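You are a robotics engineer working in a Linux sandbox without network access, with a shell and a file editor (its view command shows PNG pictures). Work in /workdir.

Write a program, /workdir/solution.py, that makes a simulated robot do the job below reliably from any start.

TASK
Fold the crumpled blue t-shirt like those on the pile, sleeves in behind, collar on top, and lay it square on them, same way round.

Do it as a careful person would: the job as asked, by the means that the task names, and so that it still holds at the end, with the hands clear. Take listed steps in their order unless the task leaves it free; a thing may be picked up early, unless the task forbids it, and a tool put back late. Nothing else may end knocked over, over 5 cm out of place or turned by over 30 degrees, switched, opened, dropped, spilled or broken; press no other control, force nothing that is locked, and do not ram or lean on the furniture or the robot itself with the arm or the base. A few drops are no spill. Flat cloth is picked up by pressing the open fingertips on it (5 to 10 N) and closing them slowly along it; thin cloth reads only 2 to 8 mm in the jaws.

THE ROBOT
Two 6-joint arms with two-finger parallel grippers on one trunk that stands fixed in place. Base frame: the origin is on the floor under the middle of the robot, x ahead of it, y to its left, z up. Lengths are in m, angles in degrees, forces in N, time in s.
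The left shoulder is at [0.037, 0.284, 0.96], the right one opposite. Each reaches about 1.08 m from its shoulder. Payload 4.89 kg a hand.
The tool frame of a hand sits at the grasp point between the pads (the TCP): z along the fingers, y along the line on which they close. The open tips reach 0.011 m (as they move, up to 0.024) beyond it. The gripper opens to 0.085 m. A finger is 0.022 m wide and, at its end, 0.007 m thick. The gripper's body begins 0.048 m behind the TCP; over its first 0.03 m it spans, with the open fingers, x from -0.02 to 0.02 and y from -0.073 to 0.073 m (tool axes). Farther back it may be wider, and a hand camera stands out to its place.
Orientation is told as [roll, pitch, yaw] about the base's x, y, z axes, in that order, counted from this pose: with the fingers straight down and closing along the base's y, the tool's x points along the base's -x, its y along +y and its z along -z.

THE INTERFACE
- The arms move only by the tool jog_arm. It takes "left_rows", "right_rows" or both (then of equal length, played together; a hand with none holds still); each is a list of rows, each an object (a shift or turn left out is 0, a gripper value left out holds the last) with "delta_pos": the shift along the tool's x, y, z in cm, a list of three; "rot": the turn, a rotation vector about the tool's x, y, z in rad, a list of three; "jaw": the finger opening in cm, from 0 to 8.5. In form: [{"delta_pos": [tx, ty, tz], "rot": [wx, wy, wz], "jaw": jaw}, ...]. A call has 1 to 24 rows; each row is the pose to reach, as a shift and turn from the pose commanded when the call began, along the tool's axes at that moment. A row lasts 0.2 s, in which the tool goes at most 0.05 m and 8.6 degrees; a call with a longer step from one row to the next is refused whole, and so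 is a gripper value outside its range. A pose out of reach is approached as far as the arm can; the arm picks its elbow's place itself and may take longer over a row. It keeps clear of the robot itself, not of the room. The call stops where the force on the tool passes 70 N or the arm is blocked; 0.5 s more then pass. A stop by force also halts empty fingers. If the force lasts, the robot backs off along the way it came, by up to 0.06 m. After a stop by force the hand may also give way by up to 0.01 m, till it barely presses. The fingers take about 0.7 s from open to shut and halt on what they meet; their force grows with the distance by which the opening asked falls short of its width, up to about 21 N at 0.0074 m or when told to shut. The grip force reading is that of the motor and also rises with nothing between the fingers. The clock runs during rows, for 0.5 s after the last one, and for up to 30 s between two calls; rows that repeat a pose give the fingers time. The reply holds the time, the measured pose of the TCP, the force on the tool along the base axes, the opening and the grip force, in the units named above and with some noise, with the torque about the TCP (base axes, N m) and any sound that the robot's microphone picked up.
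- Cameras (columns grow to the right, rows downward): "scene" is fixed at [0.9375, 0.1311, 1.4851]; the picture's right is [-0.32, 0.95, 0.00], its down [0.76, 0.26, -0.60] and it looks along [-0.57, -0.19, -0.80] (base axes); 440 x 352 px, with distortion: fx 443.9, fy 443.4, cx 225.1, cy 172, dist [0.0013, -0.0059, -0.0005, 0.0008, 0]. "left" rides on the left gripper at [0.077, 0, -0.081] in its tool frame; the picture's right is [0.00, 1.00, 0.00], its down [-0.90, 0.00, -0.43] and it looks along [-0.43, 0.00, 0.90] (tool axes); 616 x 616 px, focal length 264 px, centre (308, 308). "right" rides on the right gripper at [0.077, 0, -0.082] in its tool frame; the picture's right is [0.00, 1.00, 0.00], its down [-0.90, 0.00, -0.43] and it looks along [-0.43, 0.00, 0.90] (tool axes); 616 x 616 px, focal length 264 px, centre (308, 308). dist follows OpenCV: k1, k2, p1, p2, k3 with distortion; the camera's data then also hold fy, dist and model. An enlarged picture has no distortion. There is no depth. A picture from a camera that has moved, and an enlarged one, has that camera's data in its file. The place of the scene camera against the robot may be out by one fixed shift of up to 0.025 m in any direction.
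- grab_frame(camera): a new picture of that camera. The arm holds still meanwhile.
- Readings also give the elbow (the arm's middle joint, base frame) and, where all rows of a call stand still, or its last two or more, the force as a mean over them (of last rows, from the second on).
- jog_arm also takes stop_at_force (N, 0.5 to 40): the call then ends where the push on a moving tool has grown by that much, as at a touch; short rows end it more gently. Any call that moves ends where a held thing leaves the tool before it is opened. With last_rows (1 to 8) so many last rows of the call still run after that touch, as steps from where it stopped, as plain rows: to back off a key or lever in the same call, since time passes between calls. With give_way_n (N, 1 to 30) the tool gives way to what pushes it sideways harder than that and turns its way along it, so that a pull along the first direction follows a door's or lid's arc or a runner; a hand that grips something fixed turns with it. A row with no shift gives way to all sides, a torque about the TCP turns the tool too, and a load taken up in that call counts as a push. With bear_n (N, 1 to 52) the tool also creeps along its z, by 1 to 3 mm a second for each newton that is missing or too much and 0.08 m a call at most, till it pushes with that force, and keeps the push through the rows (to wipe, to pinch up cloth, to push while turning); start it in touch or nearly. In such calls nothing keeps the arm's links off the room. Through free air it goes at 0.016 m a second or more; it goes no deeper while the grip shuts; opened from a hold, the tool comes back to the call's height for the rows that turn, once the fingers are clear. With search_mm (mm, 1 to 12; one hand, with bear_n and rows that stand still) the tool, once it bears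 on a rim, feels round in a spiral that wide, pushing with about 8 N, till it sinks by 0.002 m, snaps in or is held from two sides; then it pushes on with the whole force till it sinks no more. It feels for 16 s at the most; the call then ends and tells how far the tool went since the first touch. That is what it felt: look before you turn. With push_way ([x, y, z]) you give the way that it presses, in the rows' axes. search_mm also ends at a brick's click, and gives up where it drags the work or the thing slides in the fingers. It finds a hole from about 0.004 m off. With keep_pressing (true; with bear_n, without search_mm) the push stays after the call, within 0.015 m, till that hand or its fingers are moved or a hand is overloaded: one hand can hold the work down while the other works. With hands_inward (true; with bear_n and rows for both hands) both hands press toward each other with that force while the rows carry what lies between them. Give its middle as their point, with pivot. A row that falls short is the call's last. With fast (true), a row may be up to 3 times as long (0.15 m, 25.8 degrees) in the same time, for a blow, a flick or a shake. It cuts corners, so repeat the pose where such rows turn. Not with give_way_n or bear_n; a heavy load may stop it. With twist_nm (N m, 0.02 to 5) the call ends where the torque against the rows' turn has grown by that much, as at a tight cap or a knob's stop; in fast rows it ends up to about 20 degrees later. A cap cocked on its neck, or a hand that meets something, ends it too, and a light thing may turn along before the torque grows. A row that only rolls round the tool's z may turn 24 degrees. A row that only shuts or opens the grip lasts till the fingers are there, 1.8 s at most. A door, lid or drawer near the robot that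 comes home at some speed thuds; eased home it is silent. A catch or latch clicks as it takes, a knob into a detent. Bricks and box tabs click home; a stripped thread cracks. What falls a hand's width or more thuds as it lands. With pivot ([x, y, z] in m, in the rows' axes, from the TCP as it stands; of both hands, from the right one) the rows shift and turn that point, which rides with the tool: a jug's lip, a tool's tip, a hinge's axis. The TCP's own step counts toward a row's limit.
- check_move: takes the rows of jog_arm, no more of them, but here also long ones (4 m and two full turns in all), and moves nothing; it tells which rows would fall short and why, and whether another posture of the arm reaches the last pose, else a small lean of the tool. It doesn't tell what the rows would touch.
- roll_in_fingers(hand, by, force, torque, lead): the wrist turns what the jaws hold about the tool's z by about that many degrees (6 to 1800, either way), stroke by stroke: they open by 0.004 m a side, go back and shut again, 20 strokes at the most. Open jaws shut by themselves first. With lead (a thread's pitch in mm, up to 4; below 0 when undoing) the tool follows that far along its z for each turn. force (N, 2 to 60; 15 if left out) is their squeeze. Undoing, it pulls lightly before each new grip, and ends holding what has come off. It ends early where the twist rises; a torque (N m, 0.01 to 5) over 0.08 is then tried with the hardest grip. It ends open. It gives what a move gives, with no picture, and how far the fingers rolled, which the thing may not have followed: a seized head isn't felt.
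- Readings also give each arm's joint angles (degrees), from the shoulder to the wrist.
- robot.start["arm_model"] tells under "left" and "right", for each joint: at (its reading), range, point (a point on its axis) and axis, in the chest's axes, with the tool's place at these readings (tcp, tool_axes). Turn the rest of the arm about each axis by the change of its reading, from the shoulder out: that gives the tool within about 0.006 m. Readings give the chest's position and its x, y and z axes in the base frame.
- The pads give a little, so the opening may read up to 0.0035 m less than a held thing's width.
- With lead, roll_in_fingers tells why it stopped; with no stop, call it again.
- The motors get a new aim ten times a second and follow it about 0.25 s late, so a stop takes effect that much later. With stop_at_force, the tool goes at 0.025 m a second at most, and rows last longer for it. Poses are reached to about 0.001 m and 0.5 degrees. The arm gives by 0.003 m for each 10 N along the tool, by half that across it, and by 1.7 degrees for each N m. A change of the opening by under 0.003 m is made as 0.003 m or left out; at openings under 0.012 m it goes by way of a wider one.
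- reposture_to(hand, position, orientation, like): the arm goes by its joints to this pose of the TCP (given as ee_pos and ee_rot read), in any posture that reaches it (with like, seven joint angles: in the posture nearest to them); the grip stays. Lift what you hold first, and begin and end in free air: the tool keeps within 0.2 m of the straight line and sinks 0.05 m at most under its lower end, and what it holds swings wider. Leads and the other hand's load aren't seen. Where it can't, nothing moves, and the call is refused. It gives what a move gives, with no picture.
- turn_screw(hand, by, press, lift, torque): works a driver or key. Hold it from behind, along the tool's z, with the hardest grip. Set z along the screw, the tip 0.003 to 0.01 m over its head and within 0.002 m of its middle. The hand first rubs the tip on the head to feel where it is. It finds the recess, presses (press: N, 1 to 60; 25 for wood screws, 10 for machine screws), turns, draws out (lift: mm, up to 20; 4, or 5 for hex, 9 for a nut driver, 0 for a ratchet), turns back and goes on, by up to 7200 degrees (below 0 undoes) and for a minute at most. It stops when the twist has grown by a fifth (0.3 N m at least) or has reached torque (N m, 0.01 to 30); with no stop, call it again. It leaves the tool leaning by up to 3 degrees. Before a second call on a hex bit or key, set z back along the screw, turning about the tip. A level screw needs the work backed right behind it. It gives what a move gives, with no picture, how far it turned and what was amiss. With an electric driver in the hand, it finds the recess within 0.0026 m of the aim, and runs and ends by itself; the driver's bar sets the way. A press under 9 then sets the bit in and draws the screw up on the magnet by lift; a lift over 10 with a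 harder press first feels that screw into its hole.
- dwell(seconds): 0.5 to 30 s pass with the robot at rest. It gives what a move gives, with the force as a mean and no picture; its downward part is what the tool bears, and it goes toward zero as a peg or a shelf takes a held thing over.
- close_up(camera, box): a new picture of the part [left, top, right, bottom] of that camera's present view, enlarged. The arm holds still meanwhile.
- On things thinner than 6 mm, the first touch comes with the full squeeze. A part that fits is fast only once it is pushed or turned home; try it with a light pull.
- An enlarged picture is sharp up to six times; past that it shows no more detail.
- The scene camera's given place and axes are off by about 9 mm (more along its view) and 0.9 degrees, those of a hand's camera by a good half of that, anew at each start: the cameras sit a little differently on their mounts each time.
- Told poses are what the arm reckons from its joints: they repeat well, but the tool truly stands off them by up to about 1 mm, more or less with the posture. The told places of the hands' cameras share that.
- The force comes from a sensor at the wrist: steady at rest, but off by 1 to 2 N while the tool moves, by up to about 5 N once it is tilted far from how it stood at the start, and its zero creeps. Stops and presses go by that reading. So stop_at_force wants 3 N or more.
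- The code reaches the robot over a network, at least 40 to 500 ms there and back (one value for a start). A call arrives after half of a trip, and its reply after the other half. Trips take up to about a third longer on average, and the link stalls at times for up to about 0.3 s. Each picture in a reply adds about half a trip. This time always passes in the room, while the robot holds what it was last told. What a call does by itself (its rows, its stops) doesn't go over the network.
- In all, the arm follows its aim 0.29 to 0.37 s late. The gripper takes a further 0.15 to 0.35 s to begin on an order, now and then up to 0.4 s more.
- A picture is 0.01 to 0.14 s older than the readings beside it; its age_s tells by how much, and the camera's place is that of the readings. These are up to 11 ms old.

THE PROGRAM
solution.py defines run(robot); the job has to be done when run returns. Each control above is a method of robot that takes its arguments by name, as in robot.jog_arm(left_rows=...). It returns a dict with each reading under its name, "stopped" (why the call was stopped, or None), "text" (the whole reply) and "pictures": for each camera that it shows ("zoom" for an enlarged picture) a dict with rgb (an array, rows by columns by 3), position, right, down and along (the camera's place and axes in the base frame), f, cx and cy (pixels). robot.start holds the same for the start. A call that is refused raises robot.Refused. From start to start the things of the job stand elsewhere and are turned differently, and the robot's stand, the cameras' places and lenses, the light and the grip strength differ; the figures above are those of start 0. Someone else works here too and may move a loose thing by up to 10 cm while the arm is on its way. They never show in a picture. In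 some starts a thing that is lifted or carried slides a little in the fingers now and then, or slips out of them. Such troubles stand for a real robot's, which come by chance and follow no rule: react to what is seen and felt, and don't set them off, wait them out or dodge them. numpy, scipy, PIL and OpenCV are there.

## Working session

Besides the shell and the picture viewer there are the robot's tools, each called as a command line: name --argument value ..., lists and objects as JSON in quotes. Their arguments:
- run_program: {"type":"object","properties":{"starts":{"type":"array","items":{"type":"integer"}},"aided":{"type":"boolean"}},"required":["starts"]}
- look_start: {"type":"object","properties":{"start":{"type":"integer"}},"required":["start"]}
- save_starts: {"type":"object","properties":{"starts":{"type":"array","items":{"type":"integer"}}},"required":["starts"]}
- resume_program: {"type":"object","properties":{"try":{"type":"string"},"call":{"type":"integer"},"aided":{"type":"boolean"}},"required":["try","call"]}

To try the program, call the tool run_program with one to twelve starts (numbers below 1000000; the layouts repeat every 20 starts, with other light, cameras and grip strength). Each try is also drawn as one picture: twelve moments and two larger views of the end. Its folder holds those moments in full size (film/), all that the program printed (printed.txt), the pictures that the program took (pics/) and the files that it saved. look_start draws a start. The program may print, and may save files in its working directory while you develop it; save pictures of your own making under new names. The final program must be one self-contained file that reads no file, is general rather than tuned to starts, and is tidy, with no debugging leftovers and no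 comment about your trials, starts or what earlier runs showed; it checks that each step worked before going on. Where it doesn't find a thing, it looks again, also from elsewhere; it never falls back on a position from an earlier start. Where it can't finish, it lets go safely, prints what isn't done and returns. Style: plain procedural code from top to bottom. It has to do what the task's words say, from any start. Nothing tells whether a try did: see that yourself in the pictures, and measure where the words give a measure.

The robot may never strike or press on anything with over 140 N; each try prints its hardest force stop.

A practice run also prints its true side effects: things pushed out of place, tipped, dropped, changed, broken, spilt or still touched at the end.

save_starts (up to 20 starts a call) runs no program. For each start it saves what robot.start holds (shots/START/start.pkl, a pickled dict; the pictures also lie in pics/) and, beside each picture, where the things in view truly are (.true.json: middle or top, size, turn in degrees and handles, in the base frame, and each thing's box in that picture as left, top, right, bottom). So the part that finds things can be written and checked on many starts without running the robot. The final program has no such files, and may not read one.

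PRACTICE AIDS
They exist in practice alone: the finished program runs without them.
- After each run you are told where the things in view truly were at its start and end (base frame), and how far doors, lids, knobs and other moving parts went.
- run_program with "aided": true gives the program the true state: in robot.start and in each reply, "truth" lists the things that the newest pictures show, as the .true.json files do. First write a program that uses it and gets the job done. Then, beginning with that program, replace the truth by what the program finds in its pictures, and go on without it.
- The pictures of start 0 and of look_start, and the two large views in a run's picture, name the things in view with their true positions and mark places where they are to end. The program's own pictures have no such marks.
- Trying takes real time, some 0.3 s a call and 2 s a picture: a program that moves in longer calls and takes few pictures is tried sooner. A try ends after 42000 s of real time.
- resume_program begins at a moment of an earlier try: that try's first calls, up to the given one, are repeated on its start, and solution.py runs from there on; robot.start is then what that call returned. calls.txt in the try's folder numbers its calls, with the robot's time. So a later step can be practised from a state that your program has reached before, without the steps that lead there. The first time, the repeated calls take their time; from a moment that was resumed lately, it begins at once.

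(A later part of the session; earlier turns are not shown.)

```bash
cd /workdir && cat src/c_steps.py && cat src/d_exp.py src/z_debug.py
```

```text
def look(hand):
    picture = state['robot'].grab_frame(camera=hand)['pictures'][hand]
    mark('picture', state.update(n=state['n'] + 1) or state['n'])
    return picture


def view_from(xy, height, lean=0):
    """A picture from the left hand's camera, held over xy."""
    target = np.array([xy[0], xy[1] - 0.077, height])
    rise = place('left') + max(0.0, min(0.1, height - place('left')[2])) * UP
    move({'left': [rise, target]}, speed=0.45, ends={'left': (-90, lean)}, jaw=8.5)
    return look('left')


def note_pile(frame):
    state['pile'] = frame
    state['pile_box'] = np.append(pile_corners().min(0), TOP), np.append(pile_corners().max(0), PILE_TOP)


def find_pile():
    """Measure the middle and the heading of the pile, from straight above it."""
    guess = state['pile'][0] if 'pile' in state else np.array([0.72, 0.55])
    for offset, height in (((0, 0), 1.22), ((0, 0), 1.4), ((0.1, 0.2), 1.35), ((0, -0.2), 1.35)):
        over = guess + offset
        for _ in range(2):
            cloth, white = survey(view_from(over, height), PILE_TOP)
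            fits = [fit_outline(cloth, FOLDED, label['frame'], 0.015, 4) for label in prints(white)]
            mark('pile', [(np.round(spot(f, MIDDLE, 0), 3), round(f[1], 1), round(miss, 4)) for f, miss in fits])
            frames = [(spot(frame, MIDDLE, 0), frame[1]) for frame, miss in fits if miss < 0.009]
            if not frames:
                break
            frame = min(frames, key=lambda f: np.linalg.norm(f[0] - guess))
            if np.abs(frame[0] - over).max() < 0.08:
                return note_pile(frame)
            over, height = frame[0], 1.22
    raise Failed('the pile is not to be found')


def find_cloth(level=TOP + 0.006):
    """The maps of the shirt and of its print, seen from above the free part of the table."""
    for over, height, lean in (((0.68, 0.24), 1.28, 11), ((0.72, 0.4), 1.45, 0), ((0.72, 0.75), 1.45, 0)):
        cloth, white = survey(view_from(over, height, lean), level, without_pile=True)
        if pieces(cloth):
            return pieces(cloth)[0], white & pieces(cloth)[0]
    raise Failed('the shirt is not to be found')


# ---------------------------------------------------------------- handling cloth

OUTWARD = {'left': (-25, 35), 'right': (55, 45)}      # aims that keep the two arms apart


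def at(xy, z):
    return np.append(xy, z)


def pinch_aims(spots):
    """Aims with room for the hands at their spots (hand -> point, heading to close across or None, yaw wished)."""
    costs = {}
    for hand, (point, along, yaw) in spots.items():
        other = body(OTHER[hand]) + (9 if OTHER[hand] in spots else 0)
        costs[hand] = crowding(hand, point, other) + (wrap(YAWS - yaw) / 60) ** 2
        costs[hand] += (LEANS / 60) ** 2 if along is None else (LEANS / 15) ** 2 + (wrap(YAWS - along, 180) / 15) ** 2
    chosen = {hand: cost.argmin() for hand, cost in costs.items()}
    if len(spots) == 2:
        lefts = np.argsort(costs['left'])[:24]
        pairs = np.array([costs['left'][k] + costs['right'] + sum(
            crowding('right', spots['right'][0] + d * UP, body('left', spots['left'][0] + d * UP, FRAMES[k])) for d in (0, 0.06)) for k in lefts])
        chosen = {'left': lefts[pairs.min(1).argmin()], 'right': pairs.min(0).argmin()}
    bodies = {hand: body(hand, spots[hand][0], FRAMES[chosen[hand]]) if hand in spots else body(hand) for hand in HANDS}
    if any(room(hand, spots[hand][0], FRAMES[[k]], bodies[OTHER[hand]])[0] < 0.005 for hand, k in chosen.items()):
        raise Failed('the cloth lies out of reach')
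    return {hand: (YAWS[k], LEANS[k]) for hand, k in chosen.items()}


def ground(xy, margin=0.0):
    """The height of the table or the pile at xy."""
    return PILE_TOP if (np.abs(local(state['pile'], xy)) < PILE_HALF + margin).all() else TOP


def gather(hands, opening, press):
    """Press the open fingertips on the cloth, close them slowly along it, and see to a firm grip."""
    jaws = [*np.linspace(opening, 0.6, 5).tolist(), 0.6]
    call('jog_arm', **{hand + '_rows': [{'delta_pos': (-100 * press * axes(hand)[2]).tolist(), 'jaw': jaw} for jaw in jaws] for hand in hands})
    grip(hands, 0)
    for _ in range(3):
        mark('grip', *[(hand, width(hand), state['reading'][hand + '_gripper_force'], state['reading'][hand + '_force'][2]) for hand in hands])
        weak = [hand for hand in hands if state['reading'][hand + '_gripper_force'] < 17]
        if not weak:
            break
        call('jog_arm', **{hand + '_rows': [{'jaw': 100 * width(hand) + 0.42}] for hand in weak})
        grip(weak, 0)


def pinch(spots, opening=3.0, press=0.0015, depth=0.0):
    """Pinch up the cloth at the spots (hand -> xy, heading that the jaws close across, yaw wished)."""
    aims = pinch_aims({hand: (at(xy, ground(xy) + 0.025), along, yaw) for hand, (xy, along, yaw) in spots.items()})
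    frames = {hand: aimed(*aim) for hand, aim in aims.items()}
    touch = {hand: at(spots[hand][0], TOP) - 0.0235 * f[:, 2] + 0.011 * abs(f[2, 0]) * UP for hand, f in frames.items()}
    above = {hand: ground(xy, 0.08) - TOP + depth + 0.012 for hand, (xy, _, _) in spots.items()}
    paths = {hand: [p + (above[hand] + 0.06) * UP, p + above[hand] * UP] for hand, p in touch.items()}
    if 'right' in spots and place('right')[0] < 0.35:
        for hand, p in touch.items():
            paths[hand].insert(0, (0.42, max(p[1], 0.1), 0.98) if hand == 'right' else (place(hand) + p) / 2 + 0.05 * UP)
    move(paths, speed=0.4, ends=aims, like=aims, jaw=opening)
    empty = list(spots)
    for _ in range(3):
        for hand in empty:
            heights = np.arange(place(hand)[2] - touch[hand][2] - 0.004, -0.0101, -0.004)
            play({hand: [(touch[hand] + d * UP, frames[hand]) for d in heights]}, stop_at_force=4)
            mark('pinch', hand, np.round(spots[hand][0], 3), aims[hand], 'z %.4f' % (place(hand)[2] - touch[hand][2]))
        gather(empty, opening, press)
        shift({hand: 0.02 * UP for hand in empty}, speed=0.1)
        mark('held', *[(hand, width(hand), state['reading'][hand + '_gripper_force']) for hand in empty])
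        empty = [hand for hand in empty if not holds(hand)]
        if not empty:
            return
        opening, press = opening + 0.8, press + 0.001
        grip(empty, opening)
    raise Failed('the fingers caught no cloth')


def release(*hands):
    grip(hands, 2.5)
    shift({hand: 0.06 * UP - 0.015 * axes(hand)[:, 2] for hand in hands}, speed=0.24)


def stretch(limit):
    """Draw the right hand away from the left until the cloth is taut; the distance between the hands then."""
    gap = place('left') - place('right')
    move({'right': [place('left') - unit(gap) * limit]}, speed=0.1, stop_at_force=3)
    span = np.linalg.norm(place('left') - place('right'))
    mark('span', round(span, 3), kind('left'), kind('right'))
    return span


def carry(lefts, rights, span, **options):
    """Move the left hand through its points and the right through its (y, z), span nearer to the robot."""
    lefts, rights = np.array(lefts, float), np.array(rights, float)
    x = lefts[:, 0] - np.sqrt(span ** 2 - ((lefts[:, 1:] - rights) ** 2).sum(1))
    move({'left': lefts, 'right': np.c_[x, rights]}, like=OUTWARD, **options)


def set_down(ends, aims):
    """Places of the hands with these aims that bring the held cloth to its ends."""
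    return {hand: ends[hand] - 0.015 * aimed(*aims[hand])[:, 2] for hand in ends}


def rest_right():
    move({'right': [(0.4, 0.12, 0.98), (0.29, -0.16, 1.08)]}, speed=0.45, like={'right': (20, 0)})


def park():
    """Bring the right hand round the near edge of the panel."""
    here = place('right')
    if here[0] > 0.43 and here[1] > -0.38:
        shift({'right': [0, -0.38 - here[1], 0]})
    shift({'right': [0.32 - here[0], 0, 0]})
    move({'right': [(0.28, -0.2, 1.1)]}, speed=0.45, ends={'right': (20, 0)})


# ---------------------------------------------------------------- the pile

WORKPLACE = np.array([0.598, 0.415]), 4.0


def push_pile(axis, distance, turn, stoop):
    """Push the pile with the open left fingers along its length (axis 0) or width (1), turning it on the way."""
    origin, angle = state['pile']
    course = angle + 90 * axis + 180 * (distance < 0)
    aside = np.clip(-0.029 * np.radians(turn) / abs(distance), -0.07, 0.07)
    shares = np.linspace(0, 1, 1 + int(np.ceil(max(abs(distance) / 0.015, abs(turn) / 3))))
    frames = [(origin + s * abs(distance) * way(course + turn / 2), course + s * turn) for s in shares]
    path = np.array([at(spot(f, -PILE_HALF[axis] - 0.013, aside), TOP + 0.02) for f in frames])
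    back = at(-0.025 * way(course), 0)
    flips, leans = (g.ravel() for g in np.meshgrid([0, 180], np.arange(-40, 61, 10)))
    leans = np.where(flips, -leans, leans)
    rooms = np.min([room('left', p, aimed(f[1] + flips, leans), body('right')) for p, f in
                    ((path[0] + back, frames[0]), (path[0] + 0.06 * UP, frames[0]), (path[-1], frames[-1]))], 0)
    best = np.argmax(1000 * np.minimum(rooms, 0.015) - (np.where(flips, -leans, leans) - stoop) ** 2 / 400 - abs(wrap(course + flips + 60)) / 200)
    aim = course + flips[best], leans[best]
    mark('push', axis, round(distance, 3), round(turn, 1), np.round(aim), round(rooms[best], 3))
    if rooms[best] < 0:
        raise Failed('the pile lies out of reach')
    move({'left': [path[0] + back + 0.1 * UP, path[0] + back + 0.06 * UP]}, speed=0.45, ends={'left': aim}, like={'left': aim}, jaw=8.5)
    poses = [(path[0] + back + z * UP, aimed(*aim)) for z in (0.035, 0.012, 0)] + [(path[0] + back / 2, aimed(*aim))]
    poses += [(p, aimed(f[1] + flips[best], leans[best])) for p, f in zip(path, frames)]
    poses += [(path[-1] + k * back + z * UP, poses[-1][1]) for k, z in ((0, 0), (0.6, 0), (1, 0.03), (1, 0.07))]
    play({'left': poses})
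    note_pile((frames[-1][0], angle + turn))


def slide_pile(goal, find, stoop, axes_in_turn):
    """Push the pile to the goal frame, looking after each round."""
    for _ in range(3):
        for axis in axes_in_turn:
            error, turn = local(state['pile'], goal[0]), wrap(goal[1] - state['pile'][1])
            if abs(error[axis]) > 0.01:
                push_pile(axis, error[axis], np.clip(turn * abs(error[axis]) / np.abs(error).sum(), *np.array([-120, 120]) * abs(error[axis])), stoop)
        find()
        if np.abs(local(state['pile'], goal[0])).max() < 0.015:
            return
    raise Failed('the pile does not slide to its place')


# ---------------------------------------------------------------- the job

def take_diagonal(xy, along):
    """Hang the shirt from the left hand's pinch at xy, and take the point that hangs lowest with the right."""
    pinch({'left': (xy, along, -30)})
    move({'left': [(0.6, 0.16, 1.2), (0.52, 0.18, 1.56)], 'right': [place('right'), (0.3, -0.22, 1.12)]}, speed=0.32)
    move({'left': [(0.64, 0.2, 1.41), (0.97, 0.27, 1.02)], 'right': [place('right'), (0.42, 0.1, 1.1)]}, ends={'right': (30, 15)})
    tail = pieces(survey(look('right'), TOP + 0.006, without_pile=True)[0])
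    if not tail:
        raise Failed('the end of the hanging shirt is not to be seen')
    pinch({'right': (*tip_toward(GRID[tail[0]], way(205)), 40)}, opening=3.5)


def lay_diagonal():
    """Stretch the shirt between the hands and draw it onto the table, so that its far shoulder lies free."""
    carry([(0.96, 0.3, 1.08), (0.94, 0.38, 1.2)], [(0.13, 0.95), (0.14, 1.18)], 0.6, speed=0.32)
    span = stretch(0.78) - 0.02
    carry([(0.95, 0.47, 1.3)], [(0.22, 1.28)], span)
    carry([(0.96, 0.2, 1.12), (0.975, -0.1, 0.795)], [(0.02, 1.1), (-0.14, 0.88)], span, speed=0.3)
    release(*HANDS)


def spread():
    """Shake the shirt out until it lies face down with its shoulders free; where these are, the near one first."""
    for turn in range(4):
        cloth, white = find_cloth()
        frame = fit_outline(cloth, YOKE, (np.array([0.66, -0.06]), 48.0), 0.09, 18)[0]
        frame, miss = fit_outline(cloth, SHOULDER, frame, 0.01, 3)
        mark('shoulder', np.round(frame[0], 3), round(frame[1], 1), round(miss, 4), white.sum())
        face_down = turn > 0 and white.sum() < 100
        inner = spot(frame, 0.14, np.array([0.19, -0.18]))
        if face_down and miss < 0.0075 and covered(cloth, inner).all() and inner[1][0] < 0.96:
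            return frame[1], [p + (min(0.095, edge_along(cloth, p, way(frame[1]))) - 0.018) * way(frame[1]) for p in inner]
        take_diagonal(*tip_toward(GRID[cloth], way(-20 if face_down and miss < 0.009 else 100)))
        lay_diagonal()
    raise Failed('the shirt does not come to lie open')


def take_shoulders(angle, shoulders):
    """Pinch the near shoulder with the right hand, take it aside, and pinch the far one with the left."""
    near, far = shoulders
    aside = at(far + 0.35 * way(172), 0.84)
    aims = pinch_aims({'left': (at(far, TOP + 0.025), angle + 105, -40), 'right': (aside, None, 0)})
    pinch({'right': (near, angle + 75, -40)})
    move({'right': [place('right') + 0.03 * UP, aside]}, ends={'right': aims['right']})
    pinch({'left': (far, angle + 105, -40)})


def across(u, z, span):
    """Places of the hands side by side over the pile, a little to its right."""
    return {hand: at(spot(state['pile'], u, side * span / 2 - 0.075), z) for hand, side in zip(HANDS, (1, -1))}


def follow(stations, **options):
    move({hand: [station[hand] for station in stations] for hand in HANDS}, **options)


def lay_front():
    """Hang the shirt by its shoulders before the table and draw it over the edge, face up."""
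    like = {'left': (40, 0), 'right': (10, 40)}
    turn = [{'left': (0.88, 0.03, 1.08), 'right': (0.57, 0.07, 1.08)}, {'left': (0.8, 0.3, 1.38), 'right': (0.55, 0.1, 1.38)}]
    follow(turn + [across(-0.12, 1.4, 0.33), across(-0.25, 1.33, 0.33)], speed=0.3, like=like)
    span = stretch(0.45) - 0.01
    follow([across(-0.24, 1.12, span), across(-0.05, 0.92, span), across(0.155, 0.82, span)], like=like)
    release(*HANDS)
    rest_right()


def read_print(white):
    labels = [label for label in prints(white) if label['width'] > 0.08]
    if not labels:
        raise Failed('the print does not show')
    label = labels[0]
    mark('front', np.round(label['frame'][0], 3), label['frame'][1], {k: round(label[k], 3) for k in ('width', 'height', 'skew')})
    if abs(label['frame'][1]) > 30:
        raise Failed('the shirt lies askew')
    return label


def find_front(over, level):
    """The map of the cloth and the shirt's print, seen from above."""
    cloth, white = survey(view_from(over, level + 0.5), level)
    return cloth, read_print(white)


CROSS, FOLD = -0.076, 0.132


def take_cross():
    """Take both ends of the cross fold."""
    cloth, label = find_front(spot(state['pile'], -0.02, -0.05), PILE_TOP)
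    frame = label['frame']
    right = min(0.2, edge_along(cloth, spot(frame, CROSS, -0.08), way(frame[1] - 90)) + 0.08 - 0.02)
    left = min(0.19, PILE_HALF[1] - 0.018 - local(state['pile'], frame[0])[1])
    mark('sides', left, right)
    pinch({'left': (spot(frame, CROSS, left), frame[1] + 90, -90), 'right': (spot(frame, CROSS, -right), frame[1] + 90, 70)}, depth=0.005)
    return {'left': left, 'right': -right}


def lay_cross(sides):
    """Hang the shirt by its cross fold and lay it on the pile, over its own lower part."""
    pile, like = state['pile'], {'left': (-90, 0), 'right': (50, 40)}
    near = -PILE_HALF[0] + 0.018

    def places(u, z, slack=0.0):
        return {hand: at(spot(pile, near + u, side - np.sign(side) * slack - 0.09), PILE_TOP + z) for hand, side in sides.items()}

    follow([places(0.1, 0.15, 0.01), places(0.2, 0.39, 0.02)], like=like)
    span = stretch(sides['left'] - sides['right'] + 0.05) - 0.008
    sides = {'left': sides['left'], 'right': sides['left'] - span}
    aims = pinch_aims({hand: (p, like[hand][0], like[hand][0]) for hand, p in places(0, 0.04).items()})
    follow([places(0.37, 0.39), places(0.37, 0.335), places(0.05, 0.04), set_down(places(0.0, 0.016), aims)], speed=0.18, ends=aims, like=like)
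    release(*HANDS)
    rest_right()


def fold_sides(v):
    """Hang the shirt by its left fold line and lay it on the pile over its right side, both sleeves behind."""
    pile = state['pile']
    label = find_front(spot(pile, -0.07, -0.03), PILE_TOP + 0.008)[1]
    frame = label['frame'][0], (label['frame'][1] + pile[1]) / 2
    stations = {'left': 0.178, 'right': max(CROSS + 0.018, local(frame, spot(pile, -PILE_HALF[0] + 0.022, 0.04))[0])}
    pinch({'left': (spot(frame, stations['left'], FOLD), frame[1], -170), 'right': (spot(frame, stations['right'], FOLD), frame[1], 10)},
          opening=(3.5, 5)[v % 2], press=(0.0015, 0.003, 0.005)[v % 3], depth=0.012)
    like = {'left': aim_of('left'), 'right': (50, 50)}

    def places(side, z):
        return {hand: at(spot(pile, u - CROSS - PILE_HALF[0] + 0.003 + 0.04 * z, side), PILE_TOP + z) for hand, u in stations.items()}

    follow([places(0.0, 0.2), places(-0.04, 0.5)], like=like)
    span = stretch(stations['left'] - stations['right'] + 0.03) - 0.004
    stations['right'] = stations['left'] - span
    look('scene')
    turn = 2 * FOLD + 0.015
    follow([places(0.07, 0.51), places(0.01, 0.47), places(-FOLD - 0.06, turn), places(-FOLD + 0.01, turn)], speed=0.16, like=like)
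    look('scene')
    aims = pinch_aims({hand: (p, aim_of(hand)[0], aim_of(hand)[0]) for hand, p in places(FOLD, 0.05).items()})
    follow([set_down(places(FOLD - 0.06, 0.05), aims), set_down(places(FOLD, 0.025), aims)], speed=0.16, ends=aims, like=like)
    release(*HANDS)
    rest_right()


def find_stack():
    frame = find_front(state['pile'][0], PILE_TOP + 0.02)[1]['frame']
    note_pile((spot(frame, MIDDLE, 0), frame[1]))


def run(robot):
    state.update(robot=robot, reading=robot.start, n=0)
    xs = [0.5912, 0.5376, 0.5919, 0.6207, 0.5693, 0.5316, 0.6429, 0.533, 0.5365, 0.5884, 0.5279, 0.5452]
    v = int(np.argmin(np.abs(np.array(xs) - place('left')[0])))
    park()
    find_pile()
    home = state['pile']
    slide_pile(WORKPLACE, find_pile, 0, (1, 0))
    take_shoulders(*spread())
    lay_front()
    lay_cross(take_cross())
    fold_sides(v)
    find_front(state['pile'][0], PILE_TOP + 0.02)
    state['robot'].close_up(camera='left', box=[128, 0, 488, 360])
    slide_pile(home, find_stack, 50, (0, 1))

import time, os
T0 = time.time()


def log(*a):
    with open('log.txt', 'a') as f:
        print(*a, file=f)


def truth():
    for t in state['reading'].get('truth', []) or []:
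        if 'own_corners' in t:
            return t


def trace(name, r):
    state['n'] = state.get('n', 0) + 1
    if 'left_ee_pos' not in r:
        return
    t = truth()
    log(f"#{state['n']} t={r['time_s']} w={time.time()-T0:.0f}", *[f"{h[0]}:{r[h+'_ee_pos']} a({aim_of(h)[0]:.0f},{aim_of(h)[1]:.0f}) F{r[h+'_force']} w{1000*r[h+'_gripper_width']:.1f} g{r[h+'_gripper_force']}" for h in HANDS],
        '\n     T %s n%s open %s' % (t['own_corners'], t['neck'], t['lies_open']) if t else '')
    for k in r:
        if not k.startswith('stopped') and k not in ('text', 'time_s', 'truth', 'pictures', 'arm_model') and not k.startswith(('left_', 'right_', 'chest', 'left joints', 'right joints')):
            log('  !!', k, r[k])
    if r['stopped'] and 'as much as was asked' not in r['stopped']:
        log('  !! stopped:', r['stopped'])


def mark(*a):
    log('==', ' '.join(map(str, a)).replace('np.float64', '').replace('array', ''))


_run = run


def run(robot):
    try:
        _run(robot)
    except Exception as e:
        import traceback
        log(traceback.format_exc())
        print('ERR', repr(e)[:100])


def kind(hand):
    t = truth()
    if t:
        d = np.linalg.norm(np.array(t['own_corners']) - place(hand), axis=1)
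        return f'{hand[0]}{d.argmin()}:{d.min():.3f}'
```

```bash
cd /workdir && grep leant runs/*/log.txt | cut -c1-260; ls runs | tail -14; cat sm.sh; cat pk.py; cat pv.py; cat mont.py; nproc; free -g
```

```text
runs/010_start6/log.txt:  !! the left upper arm leant on something, up to 5 N 
runs/011_start7/log.txt:  !! the left upper arm leant on something, up to 5 N 
runs/013_start11/log.txt:  !! the right forearm leant on something, up to 332 N 
012_start8
012_start9
013_start0
013_start1
013_start10
013_start11
013_start2
013_start3
013_start4
013_start5
013_start6
013_start7
013_start8
013_start9
# sh sm.sh run pattern starts...
r=$1; p=$2; shift; shift
for s in "$@"; do printf "s$s: "; grep -E "^== ($p)|!!|^[a-z]*\.?Failed" runs/${r}_start$s/log.txt | sed -E "s/== //; s/[()',]//g; s/left/L/g; s/right/R/g; s/ +/ /g; s/\.0 / /g; s/ 0\.00([0-9])([0-9])/ \1.\2/g; s/(width|height|skew): //g" | cut -c1-150 | tr '\n' ';' | cut -c1-1500; echo; done
"""python3 pk.py run mark nth starts... : the picture taken last before the nth such mark"""
import sys,glob
def pick(run,mark,nth,s):
    d=f'runs/{run}_start{s}'
    pics=[p for p in sorted(glob.glob(d+'/pics/*.png')) if '/000_' not in p and 'zoom' not in p]
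    k=0;hits=[]
    for l in open(d+'/log.txt'):
        if l.startswith('== picture'): k+=1
        elif l.startswith('== '+mark): hits.append(k-1)
    try: return pics[hits[nth]]
    except IndexError: return ''
if __name__=='__main__':
    print(' '.join(pick(sys.argv[1],sys.argv[2],int(sys.argv[3]),s) for s in sys.argv[4:]))
"""python3 pv.py out cols height z y0 y1 files... : plan views with a y range"""
import sys, plan, mont
a=sys.argv
mont.mont([plan.view(f,float(a[4]),0.33,1.13,float(a[5]),float(a[6])) for f in a[7:]],a[1],int(a[2]),int(a[3]))
import sys,cv2,numpy as np,glob
def mont(files,out,cols=4,h=400,rot=False,label=True):
    ims=[]
    for f in files:
        m=cv2.imread(f) if isinstance(f,str) else f
        if rot: m=m[::-1,::-1].copy()
        m=cv2.resize(m,(int(m.shape[1]*h/m.shape[0]),h),interpolation=cv2.INTER_AREA)
        if label and isinstance(f,str): cv2.putText(m,f.replace('runs/','').replace('pics/','').replace('start','s')[:-4],(3,14),0,0.45,(0,255,255),1)
        ims.append(m)
    w=max(m.shape[1] for m in ims)
    ims=[cv2.copyMakeBorder(m,0,0,0,w-m.shape[1],0) for m in ims]
    while len(ims)%cols: ims.append(np.zeros_like(ims[0]))
    cv2.imwrite(out,np.vstack([np.hstack(ims[i:i+cols]) for i in range(0,len(ims),cols)]),[cv2.IMWRITE_JPEG_QUALITY,88])
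if __name__=='__main__':
    mont(sys.argv[4:],sys.argv[1],int(sys.argv[2]),abs(int(sys.argv[3])),int(sys.argv[3])<0)
2
               total        used        free      shared  buff/cache   available
Mem:               3           0           3           0           0           3
Swap:              0           0           0
```

View /workdir/start0/pics/000_scene.png

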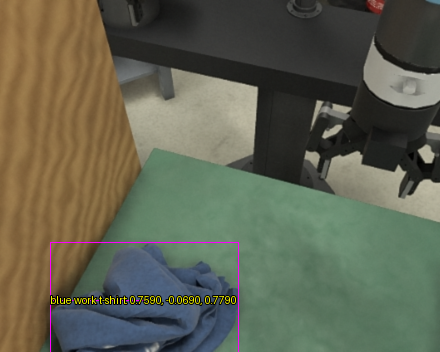

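View /workdir/runs/013_start3/film.png

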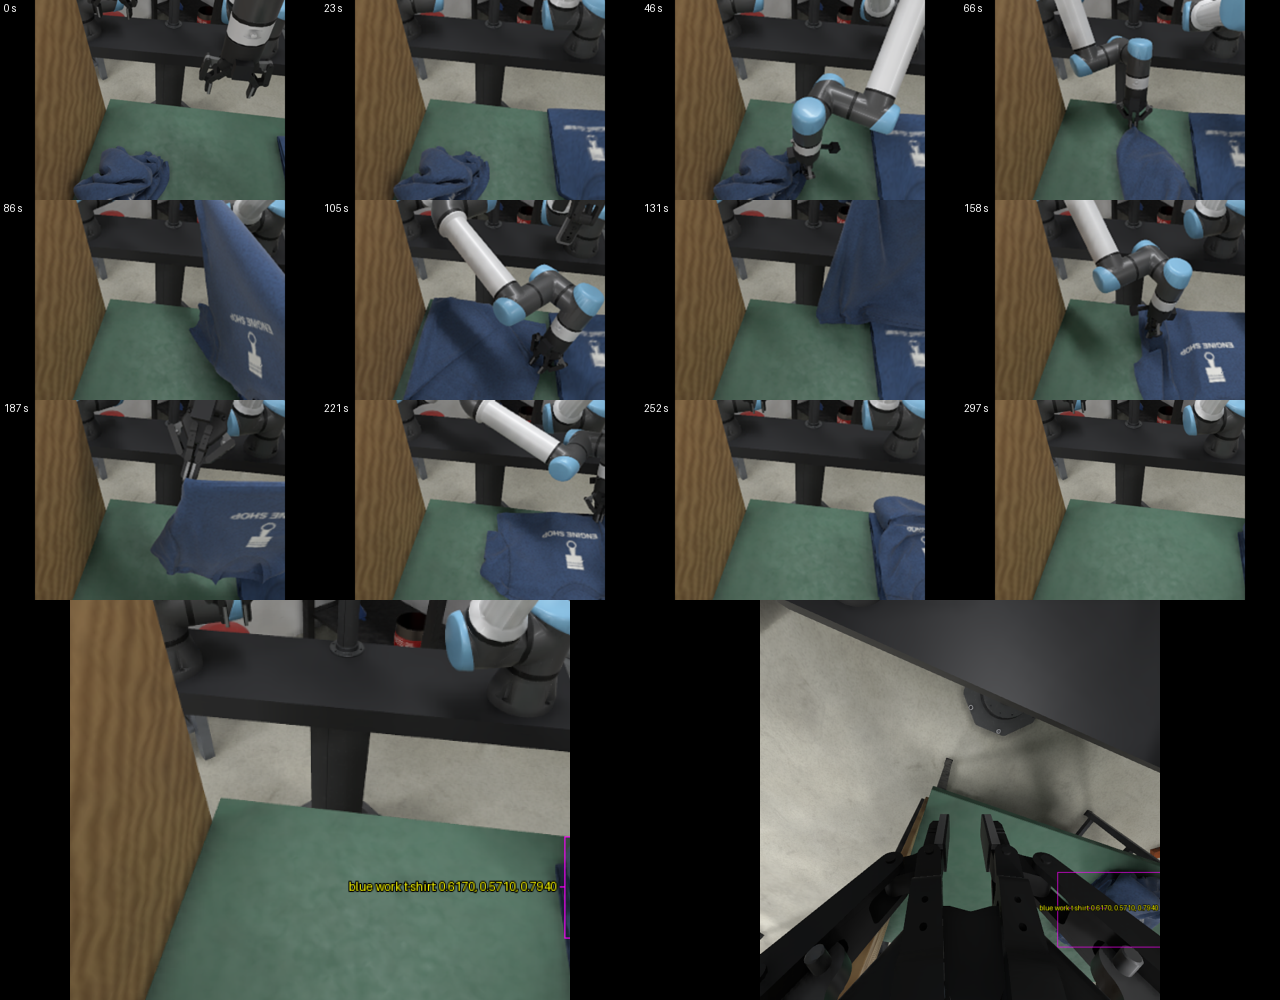

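```bash
cd /workdir && python3 pv.py v/a.jpg 4 460 0.775 -0.1 0.8 $(python3 pk.py 013 front 0 0 2 3 4 5 6 9) $(python3 pk.py 013 pile -1 3) && grep -B12 -A3 leant runs/013_start11/log.txt | cut -c1-330 | grep -v '^     T'; cat kin.py
```

```text
== pinch right [0.699 0.196] ((-20.0), (30.0)) z 0.0009
#41 t=94.1 w=1775 l:[0.6778, 0.1615, 1.279] a(-90,11) F[-0.3, -0.1, -0.1] w85.3 g0.1 r:[0.6875, 0.1996, 0.767] a(-20,30) F[0.5, -0.9, 1.7] w6.0 g1.4 
#42 t=95.4 w=1807 l:[0.6778, 0.1615, 1.279] a(-90,11) F[-0.3, -0.3, 0.0] w85.3 g0.0 r:[0.6874, 0.1996, 0.7669] a(-20,30) F[1.0, -1.0, 1.7] w2.5 g25.4 
== grip ('right', 0.0025, 25.4, 1.7)
#43 t=96.3 w=1828 l:[0.678, 0.1616, 1.2789] a(-90,11) F[-0.3, -0.3, -0.1] w85.3 g0.1 r:[0.687, 0.2003, 0.7852] a(-20,30) F[0.9, -0.1, -2.9] w2.5 g25.6 
== held ('right', 0.0025, 25.6)
#44 t=99.5 w=1920 l:[0.6759, 0.1617, 1.28] a(-90,11) F[-1.0, -0.6, 0.6] w85.3 g0.1 r:[0.5966, -0.0344, 0.8649] a(-20,81) F[2.4, -1.5, -6.4] w2.5 g25.4 
  !! the right forearm leant on something, up to 332 N 
  !! stops so far 1
  !! stopped: stopped in row 10 (right hand): the arm was blocked; the commanded pose is now the measured one
Traceback (most recent call last):
import numpy as np
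from scipy.spatial.transform import Rotation as Rot
DOWN=np.diag([-1.,1,-1])
def rpy(r=0,p=0,y=0): return Rot.from_euler('xyz',[r,p,y],degrees=True).as_matrix()@DOWN
Z=np.array([0,0,1.])
def ik(hand,p,R,flip=False):
    s=1 if hand=='right' else -1
    B=np.array([0.06,-0.42*s,0.96]); a=R[:,2]
    W=np.asarray(p,float)-0.242*a; d=W-B; r=np.hypot(d[0],d[1])
    if r<0.135: return None
    phi=np.arctan2(d[1],d[0])-s*np.arcsin(0.134/r)
    h=np.array([np.cos(phi),np.sin(phi),0]); n=s*np.cross(Z,h)
    e=np.cross(np.cross(Z,h),a)*-1
    m=np.linalg.norm(e); e=e/m*(-1 if flip else 1)
    W1=W-0.1*e-0.127*n
    u,v=(W1-B)@h,(W1-B)[2]; L=np.hypot(u,v)
    c=(L*L-0.425**2-0.392**2)/(2*0.425*0.392)
    if abs(c)>1: return dict(ok=False,L=L)
    j4=np.arccos(c); j2=np.arctan2(u,v)-np.arctan2(0.392*np.sin(j4),0.425+0.392*np.cos(j4))
    E=B+0.425*(np.sin(j2)*h+np.cos(j2)*Z)+0.007*n
    j5=np.degrees(j2+j4)-90+np.degrees(np.arctan2(e[2],e@h))+90
    j6=np.degrees(np.arccos(np.clip(a@n,-1,1)))
    # roll: zero when tool x = -e
    j7=np.degrees(np.arctan2(np.cross(-e,R[:,0])@a,-e@R[:,0]))
    j=np.array([np.degrees(s*phi),np.degrees(j2),0,np.degrees(j4),j5,j6,j7*s])
    caps=[(B+0.138*n,E+0.131*n,0.06),(E-0.03*n,E+0.17*n,0.06),(E,W1,0.045),(W1-0.03*n,W1+0.127*n,0.045),(W1+0.127*n,W+0.02*e,0.045),(W-0.03*a,p-0.09*a,0.045),
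          (p-0.06*a-0.05*R[:,1],p-0.06*a+0.05*R[:,1],0.025),(p-0.09*a,p-0.09*a+0.075*R[:,0],0.022),(p-0.04*R[:,1],p+0.04*R[:,1],0.012)]
    return dict(ok=2<j[3]<164 and -66<j5<273,L=L,j=j,caps=caps,sing=m)
def boxdist(caps,lo,hi):
    best=9
    for a,b,r in caps:
        P=a+np.linspace(0,1,25)[:,None]*(b-a)
        d=np.linalg.norm(np.maximum(np.maximum(lo-P,P-hi),0),axis=1).min()-r
        best=min(best,d)
    return best
def panel(k): return boxdist(k['caps'],np.array([0.455,-0.25,0]),np.array([1.23,-0.2,1.30]))
def table(k): return boxdist(k['caps'][:-1],np.array([0.41,-0.2,0.70]),np.array([1.21,1.0,0.74]))
def armdist(k1,k2):
    t=np.linspace(0,1,15)[:,None]; best=9
    for a,b,r in k1['caps']:
        for c,d,q in k2['caps']:
            best=min(best,np.linalg.norm((a+t*(b-a))[:,None]-(c+t*(d-c))[None],axis=2).min()-r-q)
    return best
```

View /workdir/v/a.jpg

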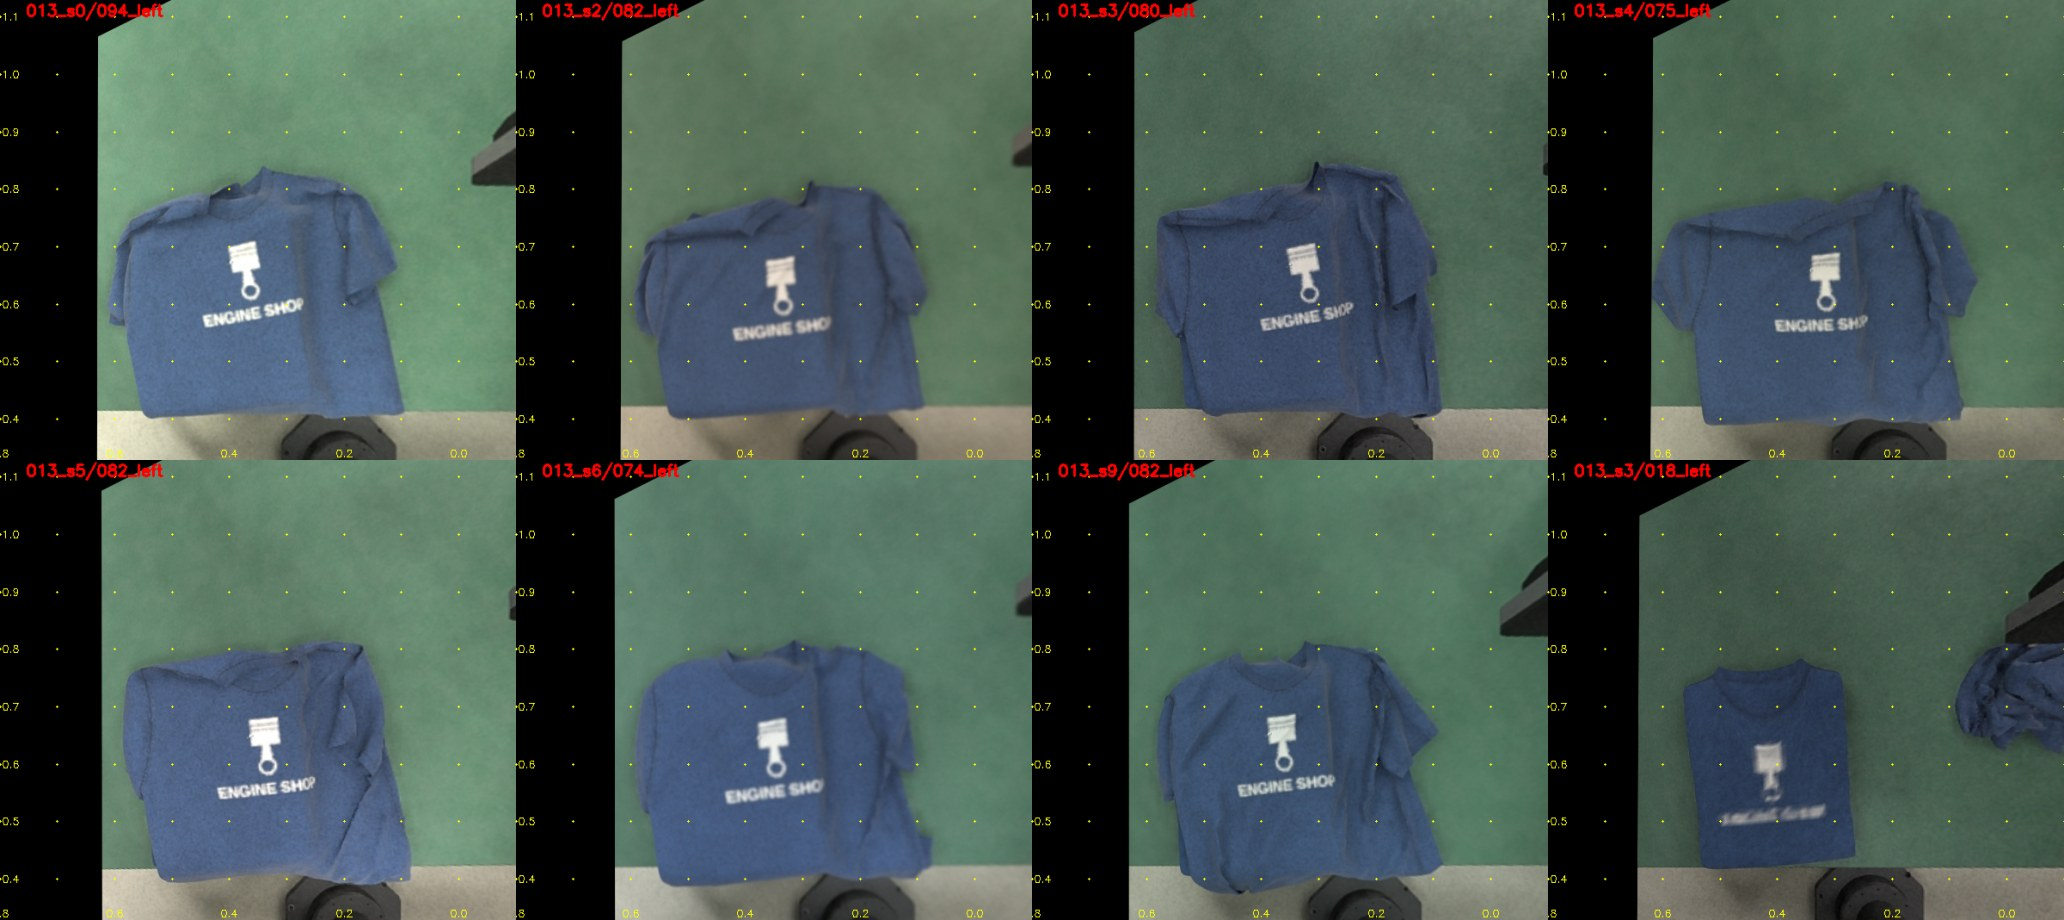

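```bash
cd /workdir && cat plan.py; cat t7.py; cat t8.py; cat t13.py; sh sm.sh 013 'pinch|grip|span|shoulder' 0 2 3 4 5 6 9 | sed -E 's/ z -?[0-9.]+//g'
```

```text
"""python3 plan.py out cols height z files... : plan views (robot's view: +x up, +y left)"""
import sys, util, cv2, numpy as np, mont
def view(f,z=0.745,x0=0.33,x1=1.17,y0=-0.24,y1=0.56,s=0.0015):
    im=util.rect(util.loadpic(f),z,x0,x1,y0,y1,s)[::-1,::-1,::-1].copy()
    for x in np.arange(0.3,1.3,0.1):
        for y in np.arange(-0.2,1.0,0.1):
            cv2.circle(im,(int((y1-y)/s),int((x1-x)/s)),1,(0,255,255),-1)
        cv2.putText(im,'%.1f'%x,(2,int((x1-x)/s)+4),0,0.4,(0,255,255),1)
    for y in np.arange(-0.2,1.0,0.2): cv2.putText(im,'%.1f'%y,(int((y1-y)/s)-10,im.shape[0]-4),0,0.4,(0,255,255),1)
    cv2.putText(im,f.replace('runs/','').replace('pics/','').replace('start','s')[:-4],(30,18),0,0.6,(0,0,255),2)
    return im
if __name__=='__main__':
    mont.mont([view(f,float(sys.argv[4])) for f in sys.argv[5:]],sys.argv[1],int(sys.argv[2]),int(sys.argv[3]))
import mock, numpy as np
m=mock.load(); m.state['reading']=mock.Mock(0).start
far=m.body('left')+9
def best(pl,pr,maxlean=100):
    rl=m.room('left',np.array(pl),m.FRAMES,far); rr=m.room('right',np.array(pr),m.FRAMES,far)
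    ks=[k for k in np.where((rl>0.02)&(abs(m.LEANS)<=maxlean)&(m.LEANS>=0))[0] if m.YAWS[k]%20==0 and m.LEANS[k]%20==0]
    out=(-1,)
    for k in ks:
        r=m.room('right',np.array(pr),m.FRAMES,m.body('left',np.array(pl),m.FRAMES[k]))
        sc=np.minimum(r,0.04)-1e-4*abs(m.LEANS)-1e-4*abs(m.LEANS[k])-(m.LEANS<0); j=sc.argmax()
        if sc[j]>out[0]: out=(sc[j],float(round(r[j],3)),(int(m.YAWS[k]),int(m.LEANS[k])),(int(m.YAWS[j]),int(m.LEANS[j])))
    return out[1:]
if __name__=='__main__':
  m.note_pile((np.array([0.6,0.415]),4.))
  for xl in (0.9,0.96):
    for yl in (0.4,0.47,0.56):
        for yr,zr in ((0.28,1.28),(0.34,1.28),(0.34,1.24),(0.4,1.26)):
            pl=np.array([xl,yl,1.33]); pr=np.array([xl-np.sqrt(0.6**2-(yl-yr)**2-(1.33-zr)**2),yr,zr])
            print(pl,pr.round(2),best(pl,pr))
import sys,re,numpy as np
def rows(run):
    L=open(f'/workdir/runs/{run}/log.txt').read().split('\n'); out=[]
    for i,l in enumerate(L):
        m=re.match(r'#(\d+) t=([\d.]+).* l:(\[.*?\]) a(\(.*?\)).*w([\d.]+) g([\d.]+) r:(\[.*?\]) a(\(.*?\)).*w([\d.]+) g([\d.]+)',l)
        if m:
            t=re.match(r'\s+T (\[\[.*\]\]) n(\[.*?\])',L[i+1])
            out.append(dict(n=int(m[1]),t=float(m[2]),L=np.array(eval(m[3])),R=np.array(eval(m[7])),wl=float(m[5]),wr=float(m[9]),gl=float(m[6]),gr=float(m[10]),al=m[4],ar=m[8],C=np.array(eval(t[1])+[eval(t[2])]) if t else None,i=i))
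        elif l.startswith('==') and out: out[-1].setdefault('marks',[]).append(l[3:])
        elif 'left the tool' in l and out: out[-1]['slip']=l
    return out
f=lambda v:' '.join('%4d'%round(1000*x) for x in v)
if __name__=='__main__':
  for s in (2,3,4,5,6,7,8,9,10,11):
    R=rows(f'011_start{s}'); k=[i for i,r in enumerate(R) if any(m.startswith('span') for m in r.get('marks',[]))][1]
    print('s%d'%s,' | '.join(f(r['C'][0]-r['R']) for r in R[k:k+5] if r['wl']<10), ' hem pinch',f(R[k+1]['C'][1]-R[k+1]['R']))
  import glob
  for d in sorted(glob.glob('runs/0*')):
    try: R=rows(d[5:])
    except Exception: continue
    for i,r in enumerate(R):
        if 'slip' in r: print(d[5:],r['t'],r['slip'][25:50],'w before',R[i-1]['wl'],R[i-1]['wr'],'g',R[i-1]['gl'],R[i-1]['gr'],'at',f(r['L']),'/',f(r['R']))
import mock,numpy as np,json,cv2,re,os
from pk import pick
from t8 import rows
def load(f):
    d=json.load(open(f[:-4]+'.json')); p={k:(np.array(v) if isinstance(v,list) else v) for k,v in d.items()}; p['rgb']=cv2.imread(f)[...,::-1]; return p
if __name__=='__main__':
  files=[(r,s,os.path.abspath(pick(r,'shoulder',0,s))) for r in ('011','012') for s in range(12) if pick(r,'shoulder',0,s)]
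  m=mock.load(); m.note_pile((np.array([0.598,0.415]),4.))
  NL=m.NECKLINE
  A=m.SHOULDER
  B=m.polyline([(0.02,0.30),(0.13,0.35),(0.213,0.205)]+NL+[(u,-v) for u,v in NL[::-1]]+[(0.213,-0.205)])
  for r,s,f in files:
    cloth,white=m.survey(load(f),0.746,True); cloth=m.pieces(cloth)[0]
    R=rows(f'{r}_start{s}'); i=[i for i,x in enumerate(R) if any(y.startswith('shoulder') for y in x.get('marks',[]))][0]
    C=R[min(i+1,len(R)-1)]['C'][:,:2]; out=''
    for T in (A,B):
        fr,miss=m.fit_outline(cloth,T,(np.array([0.66,-0.06]),48.),0.09,18)
        out+=' | %s %.0f miss %.4f neck %s'%(fr[0].round(3),fr[1],miss,m.local(fr,C[4]).round(3))
    print(r,s,out,(white&cloth).sum())
s0: shoulder [ 0.582 -0.12 ] 31 0.0153 162;pinch L [0.683 0.063] -70 0;grip L 6.4 2.3 4.6;grip L 2.5 5.2 1.1;grip L 0.002 17.4 0.9;pinch R [0.498 0.065] 60 -20;grip R 6.4 2.7 6.0;grip R 2.5 18.1 0.1;span 0.724 l3:0.033 r1:0.074;shoulder [ 0.659 -0.046] 49.1 4.2 0;pinch R [0.646 0.229] -60 20;grip R 5.3 3.5 3.3;grip R 3.9 13.4 3.3;grip R 3.6 15.1 3.4;pinch L [ 0.923 -0.016] -30 20;grip L 6.7 2.5 4.2;grip L 3.6 21.2 4.3;span 0.396 l3:0.190 r2:0.146;pinch L [0.478 0.518] -80 0;pinch R [0.547 0.146] 100 0;grip L 6.4 3.4 5.4 R 5.9 3.7 3.7;grip L 2.5 7.5 2.7 R 2.8 3.6 1.7;grip L 2.5 17 2.5 R 0.002 16 1.8;span 0.412 l3:0.272 r2:0.276;pinch L [0.691 0.462] 170 0;pinch R [0.456 0.441] 20 20;grip L 5.6 2.5 4 R 5.9 2.8 4.3;grip L 3.9 8 2.8 R 3.6 4.7 1.5;grip L 3.1 17.5 2.2 R 2.8 14.9 0.2;span 0.25 l3:0.208 r3:0.278;

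s2: shoulder [ 0.591 -0.123] 24 0.0149 3;pinch L [0.696 0.059] -70 0;grip L 4.4 5.4 4.2;grip L 3.1 40.9 0.4;pinch R [0.495 0.064] -10 10;grip R 2.9 40.8 7.1;span 0.771 l3:0.027 r1:0.032;shoulder [ 0.681 -0.057] 49.5 4.4 0;pinch R [0.66 0.211] -50 20;grip R 2.9 40.6 3.5;pinch L [ 0.951 -0.018] -30 30;grip L 5.2 6.5 3.0;grip L 3.9 14.8 3.3;grip L 3.1 30.2 2.6;span 0.392 l3:0.199 r2:0.161;pinch L [0.46 0.505] -80 0;pinch R [0.506 0.126] 100 0;grip L 1.6 40.9 5.3 R 2.1 40.9 4.4;span 0.411 l3:0.268 r2:0.263;pinch L [0.677 0.443] 170 0;pinch R [0.441 0.429] 10 20;grip L 3.9 9.9 9.7 R 2.3 40.7 9.8;grip L 3.1 31 1.4 R 2.3 40.6 10.1;span 0.266 l3:0.181 r3:0.285;

s3: shoulder [ 0.591 -0.13 ] 31.4 0.0153 174;pinch L [0.692 0.057] -70 0;grip L 5.5 3.6 5.1;grip L 2.7 30 2.9;pinch R [0.521 0.063] 0 20;grip R 6.6 4.9 6.1;grip R 5.1 29.6 -0.9;span 0.744 l3:0.029 r1:0.035;shoulder [ 0.662 -0.055] 46.7 3.7 0;pinch R [0.658 0.218] -50 20;grip R 3.1 29.4 4.0;pinch L [ 0.923 -0.04 ] -30 30;grip L 2.3 29.9 1.9;span 0.409 l3:0.160 r2:0.156;pinch L [0.471 0.479] -80 0;pinch R [0.538 0.12 ] 100 -10;grip L 0.002 29.6 5.6 R 5.1 3.9 4.2;grip L 0.002 29.7 5.5 R 3.5 11.1 3.0;grip L 0.002 29.8 5.7 R 3.1 26.3 2.4;span 0.403 l3:0.253 r2:0.276;pinch L [0.706 0.447] 170 0;pinch R [0.47 0.43] 10 20;grip L 4.3 29.7 8.3 R 5.5 5.6 6.7;grip L 4.3 29.7 8.7 R 3.9 18.9 0.9;span 0.249 l3:0.188 r3:0.261;

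s4: shoulder [ 0.597 -0.124] 31.4 0.0153 171;pinch L [0.691 0.061] -60 0;grip L 2.6 27.5 4.5;pinch R [0.464 0.131] 0 0;grip R 6.1 3.2 7.1;grip R 3.2 5.8 0.7;grip R 2.9 26.5 0.7;span 0.78 l3:0.033 r1:0.037;shoulder [ 0.66 -0.084] 48.6 5.2 0;pinch R [0.652 0.194] -50 20;grip R 1.9 25.9 3.8;pinch L [ 0.933 -0.046] -30 30;grip L 2.9 26.4 5.4;span 0.448 l3:0.142 r2:0.184;pinch L [0.481 0.495] -90 0;pinch R [0.498 0.114] 90 0;grip L 0 16.7 0.7 R 2.6 26.6 4.8;grip L 0 21.1 0.9 R 2.6 26.7 4.8;pinch L [0.481 0.495] -90 0;grip L 2.6 27 7.7;span 0.429 l3:0.253 r2:0.275;pinch L [0.685 0.437] 170 10;pinch R [0.45 0.417] 20 10;grip L 0.007 3.7 7.9 R 8.3 3.9 7.0;grip L 3.8 9.2 2.6 R 2.6 3.6 0.6;grip L 3.5 19.9 2.7 R 1.9 22.1 1.2;span 0.25 l3:0.227 r3:0.286;

s5: shoulder [ 0.597 -0.13 ] 32.3 0.0154 150;pinch L [0.695 0.059] -70 0;grip L 3.2 26.4 4.9;pinch R [0.493 0.073] 50 -20;grip R 2.4 26.7 8.2;span 0.759 l3:0.037 r1:0.025;shoulder [ 0.67 -0.08] 46.6 3.1 0;pinch R [0.669 0.195] -40 20;grip R 2.4 26.1 4.0;pinch L [ 0.933 -0.064] -40 30;grip L 7.2 4.2 3.6;grip L 2.9 6.7 3.0;grip L 2.4 17.1 3.5;span 0.403 l3:0.181 r2:0.163;pinch L [0.464 0.505] -80 0;pinch R [0.504 0.118] 90 0;grip L 1.9 26.9 5.7 R 6.7 3.9 7.1;grip L 1.9 27.1 5.8 R 2.9 3.2 1.7;grip L 1.9 26.7 6.1 R 1.9 16.6 1.1;span 0.438 l3:0.271 r2:0.272;pinch L [0.703 0.448] 170 0;pinch R [0.468 0.424] 10 20;grip L 0.008 6.7 14.4 R 6.4 5 12.2;grip L 4.5 27 1.5 R 0.004 7.9 0.1;grip L 4.5 26.6 1.4 R 3.5 19.1 0.0;span 0.252 l0:0.124 r3:0.271;

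s6: shoulder [ 0.598 -0.122] 31 0.0154 163;pinch L [0.697 0.063] -70 0;grip L 2.7 42.1 5.0;pinch R [0.542 0.076] 0 20;grip R 5.3 5.2 5.9;grip R 3.2 42 0.1;span 0.707 l3:0.028 r1:0.078;shoulder [ 0.691 -0.054] 45.6 2.6 0;pinch R [0.696 0.223] -40 20;grip R 2.1 41 3.0;pinch L [ 0.963 -0.033] -40 30;grip L 2.3 41.6 4.7;span 0.408 l3:0.194 r2:0.171;pinch L [0.455 0.518] -80 0;pinch R [0.503 0.131] 100 0;grip L 1.7 42.3 5.3 R 2.1 41.7 4.1;span 0.434 l3:0.268 r2:0.256;pinch L [0.68 0.447] 170 0;pinch R [0.445 0.427] 10 20;grip L 4.8 5.3 5.3 R 2.1 41.6 2.7;grip L 3.2 41.6 2.3 R 2.1 41.4 2.9;span 0.266 l3:0.217 r3:0.316;

s9: shoulder [ 0.618 -0.166] 28.6 0.0112 167;pinch L [0.697 0.071] -70 0;grip L 3.2 28.8 4.5;pinch R [0.557 0.025] -10 40;grip R 3.5 3.8 5.7;grip R 1.9 14.1 1.4;grip R 1.9 26.4 1.6;span 0.759 l3:0.029 r1:0.039;shoulder [ 0.691 -0.036] 49.8 3.7 0;pinch R [0.674 0.238] -40 20;grip R 2.6 29 3.6;pinch L [0.961 0.005] -30 30;grip L 3.5 3.7 4.0;grip L 2.9 21 1.7;span 0.388 l3:0.216 r2:0.157;pinch L [0.468 0.525] -80 0;pinch R [0.512 0.137] 90 0;grip L 4.8 3.3 5.8 R 1.6 29.1 4.3;grip L 1.9 14.2 0.3 R 1.6 28.9 4.3;grip L 1.6 28.5 0.7 R 1.6 28.7 4.0;span 0.44 l3:0.242 r2:0.270;pinch L [0.673 0.471] 170 0;pinch R [0.439 0.441] 20 20;grip L 0.007 25.2 9.5 R 3.2 27.1 5.4;span 0.253 l3:0.031 r3:0.226;
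```

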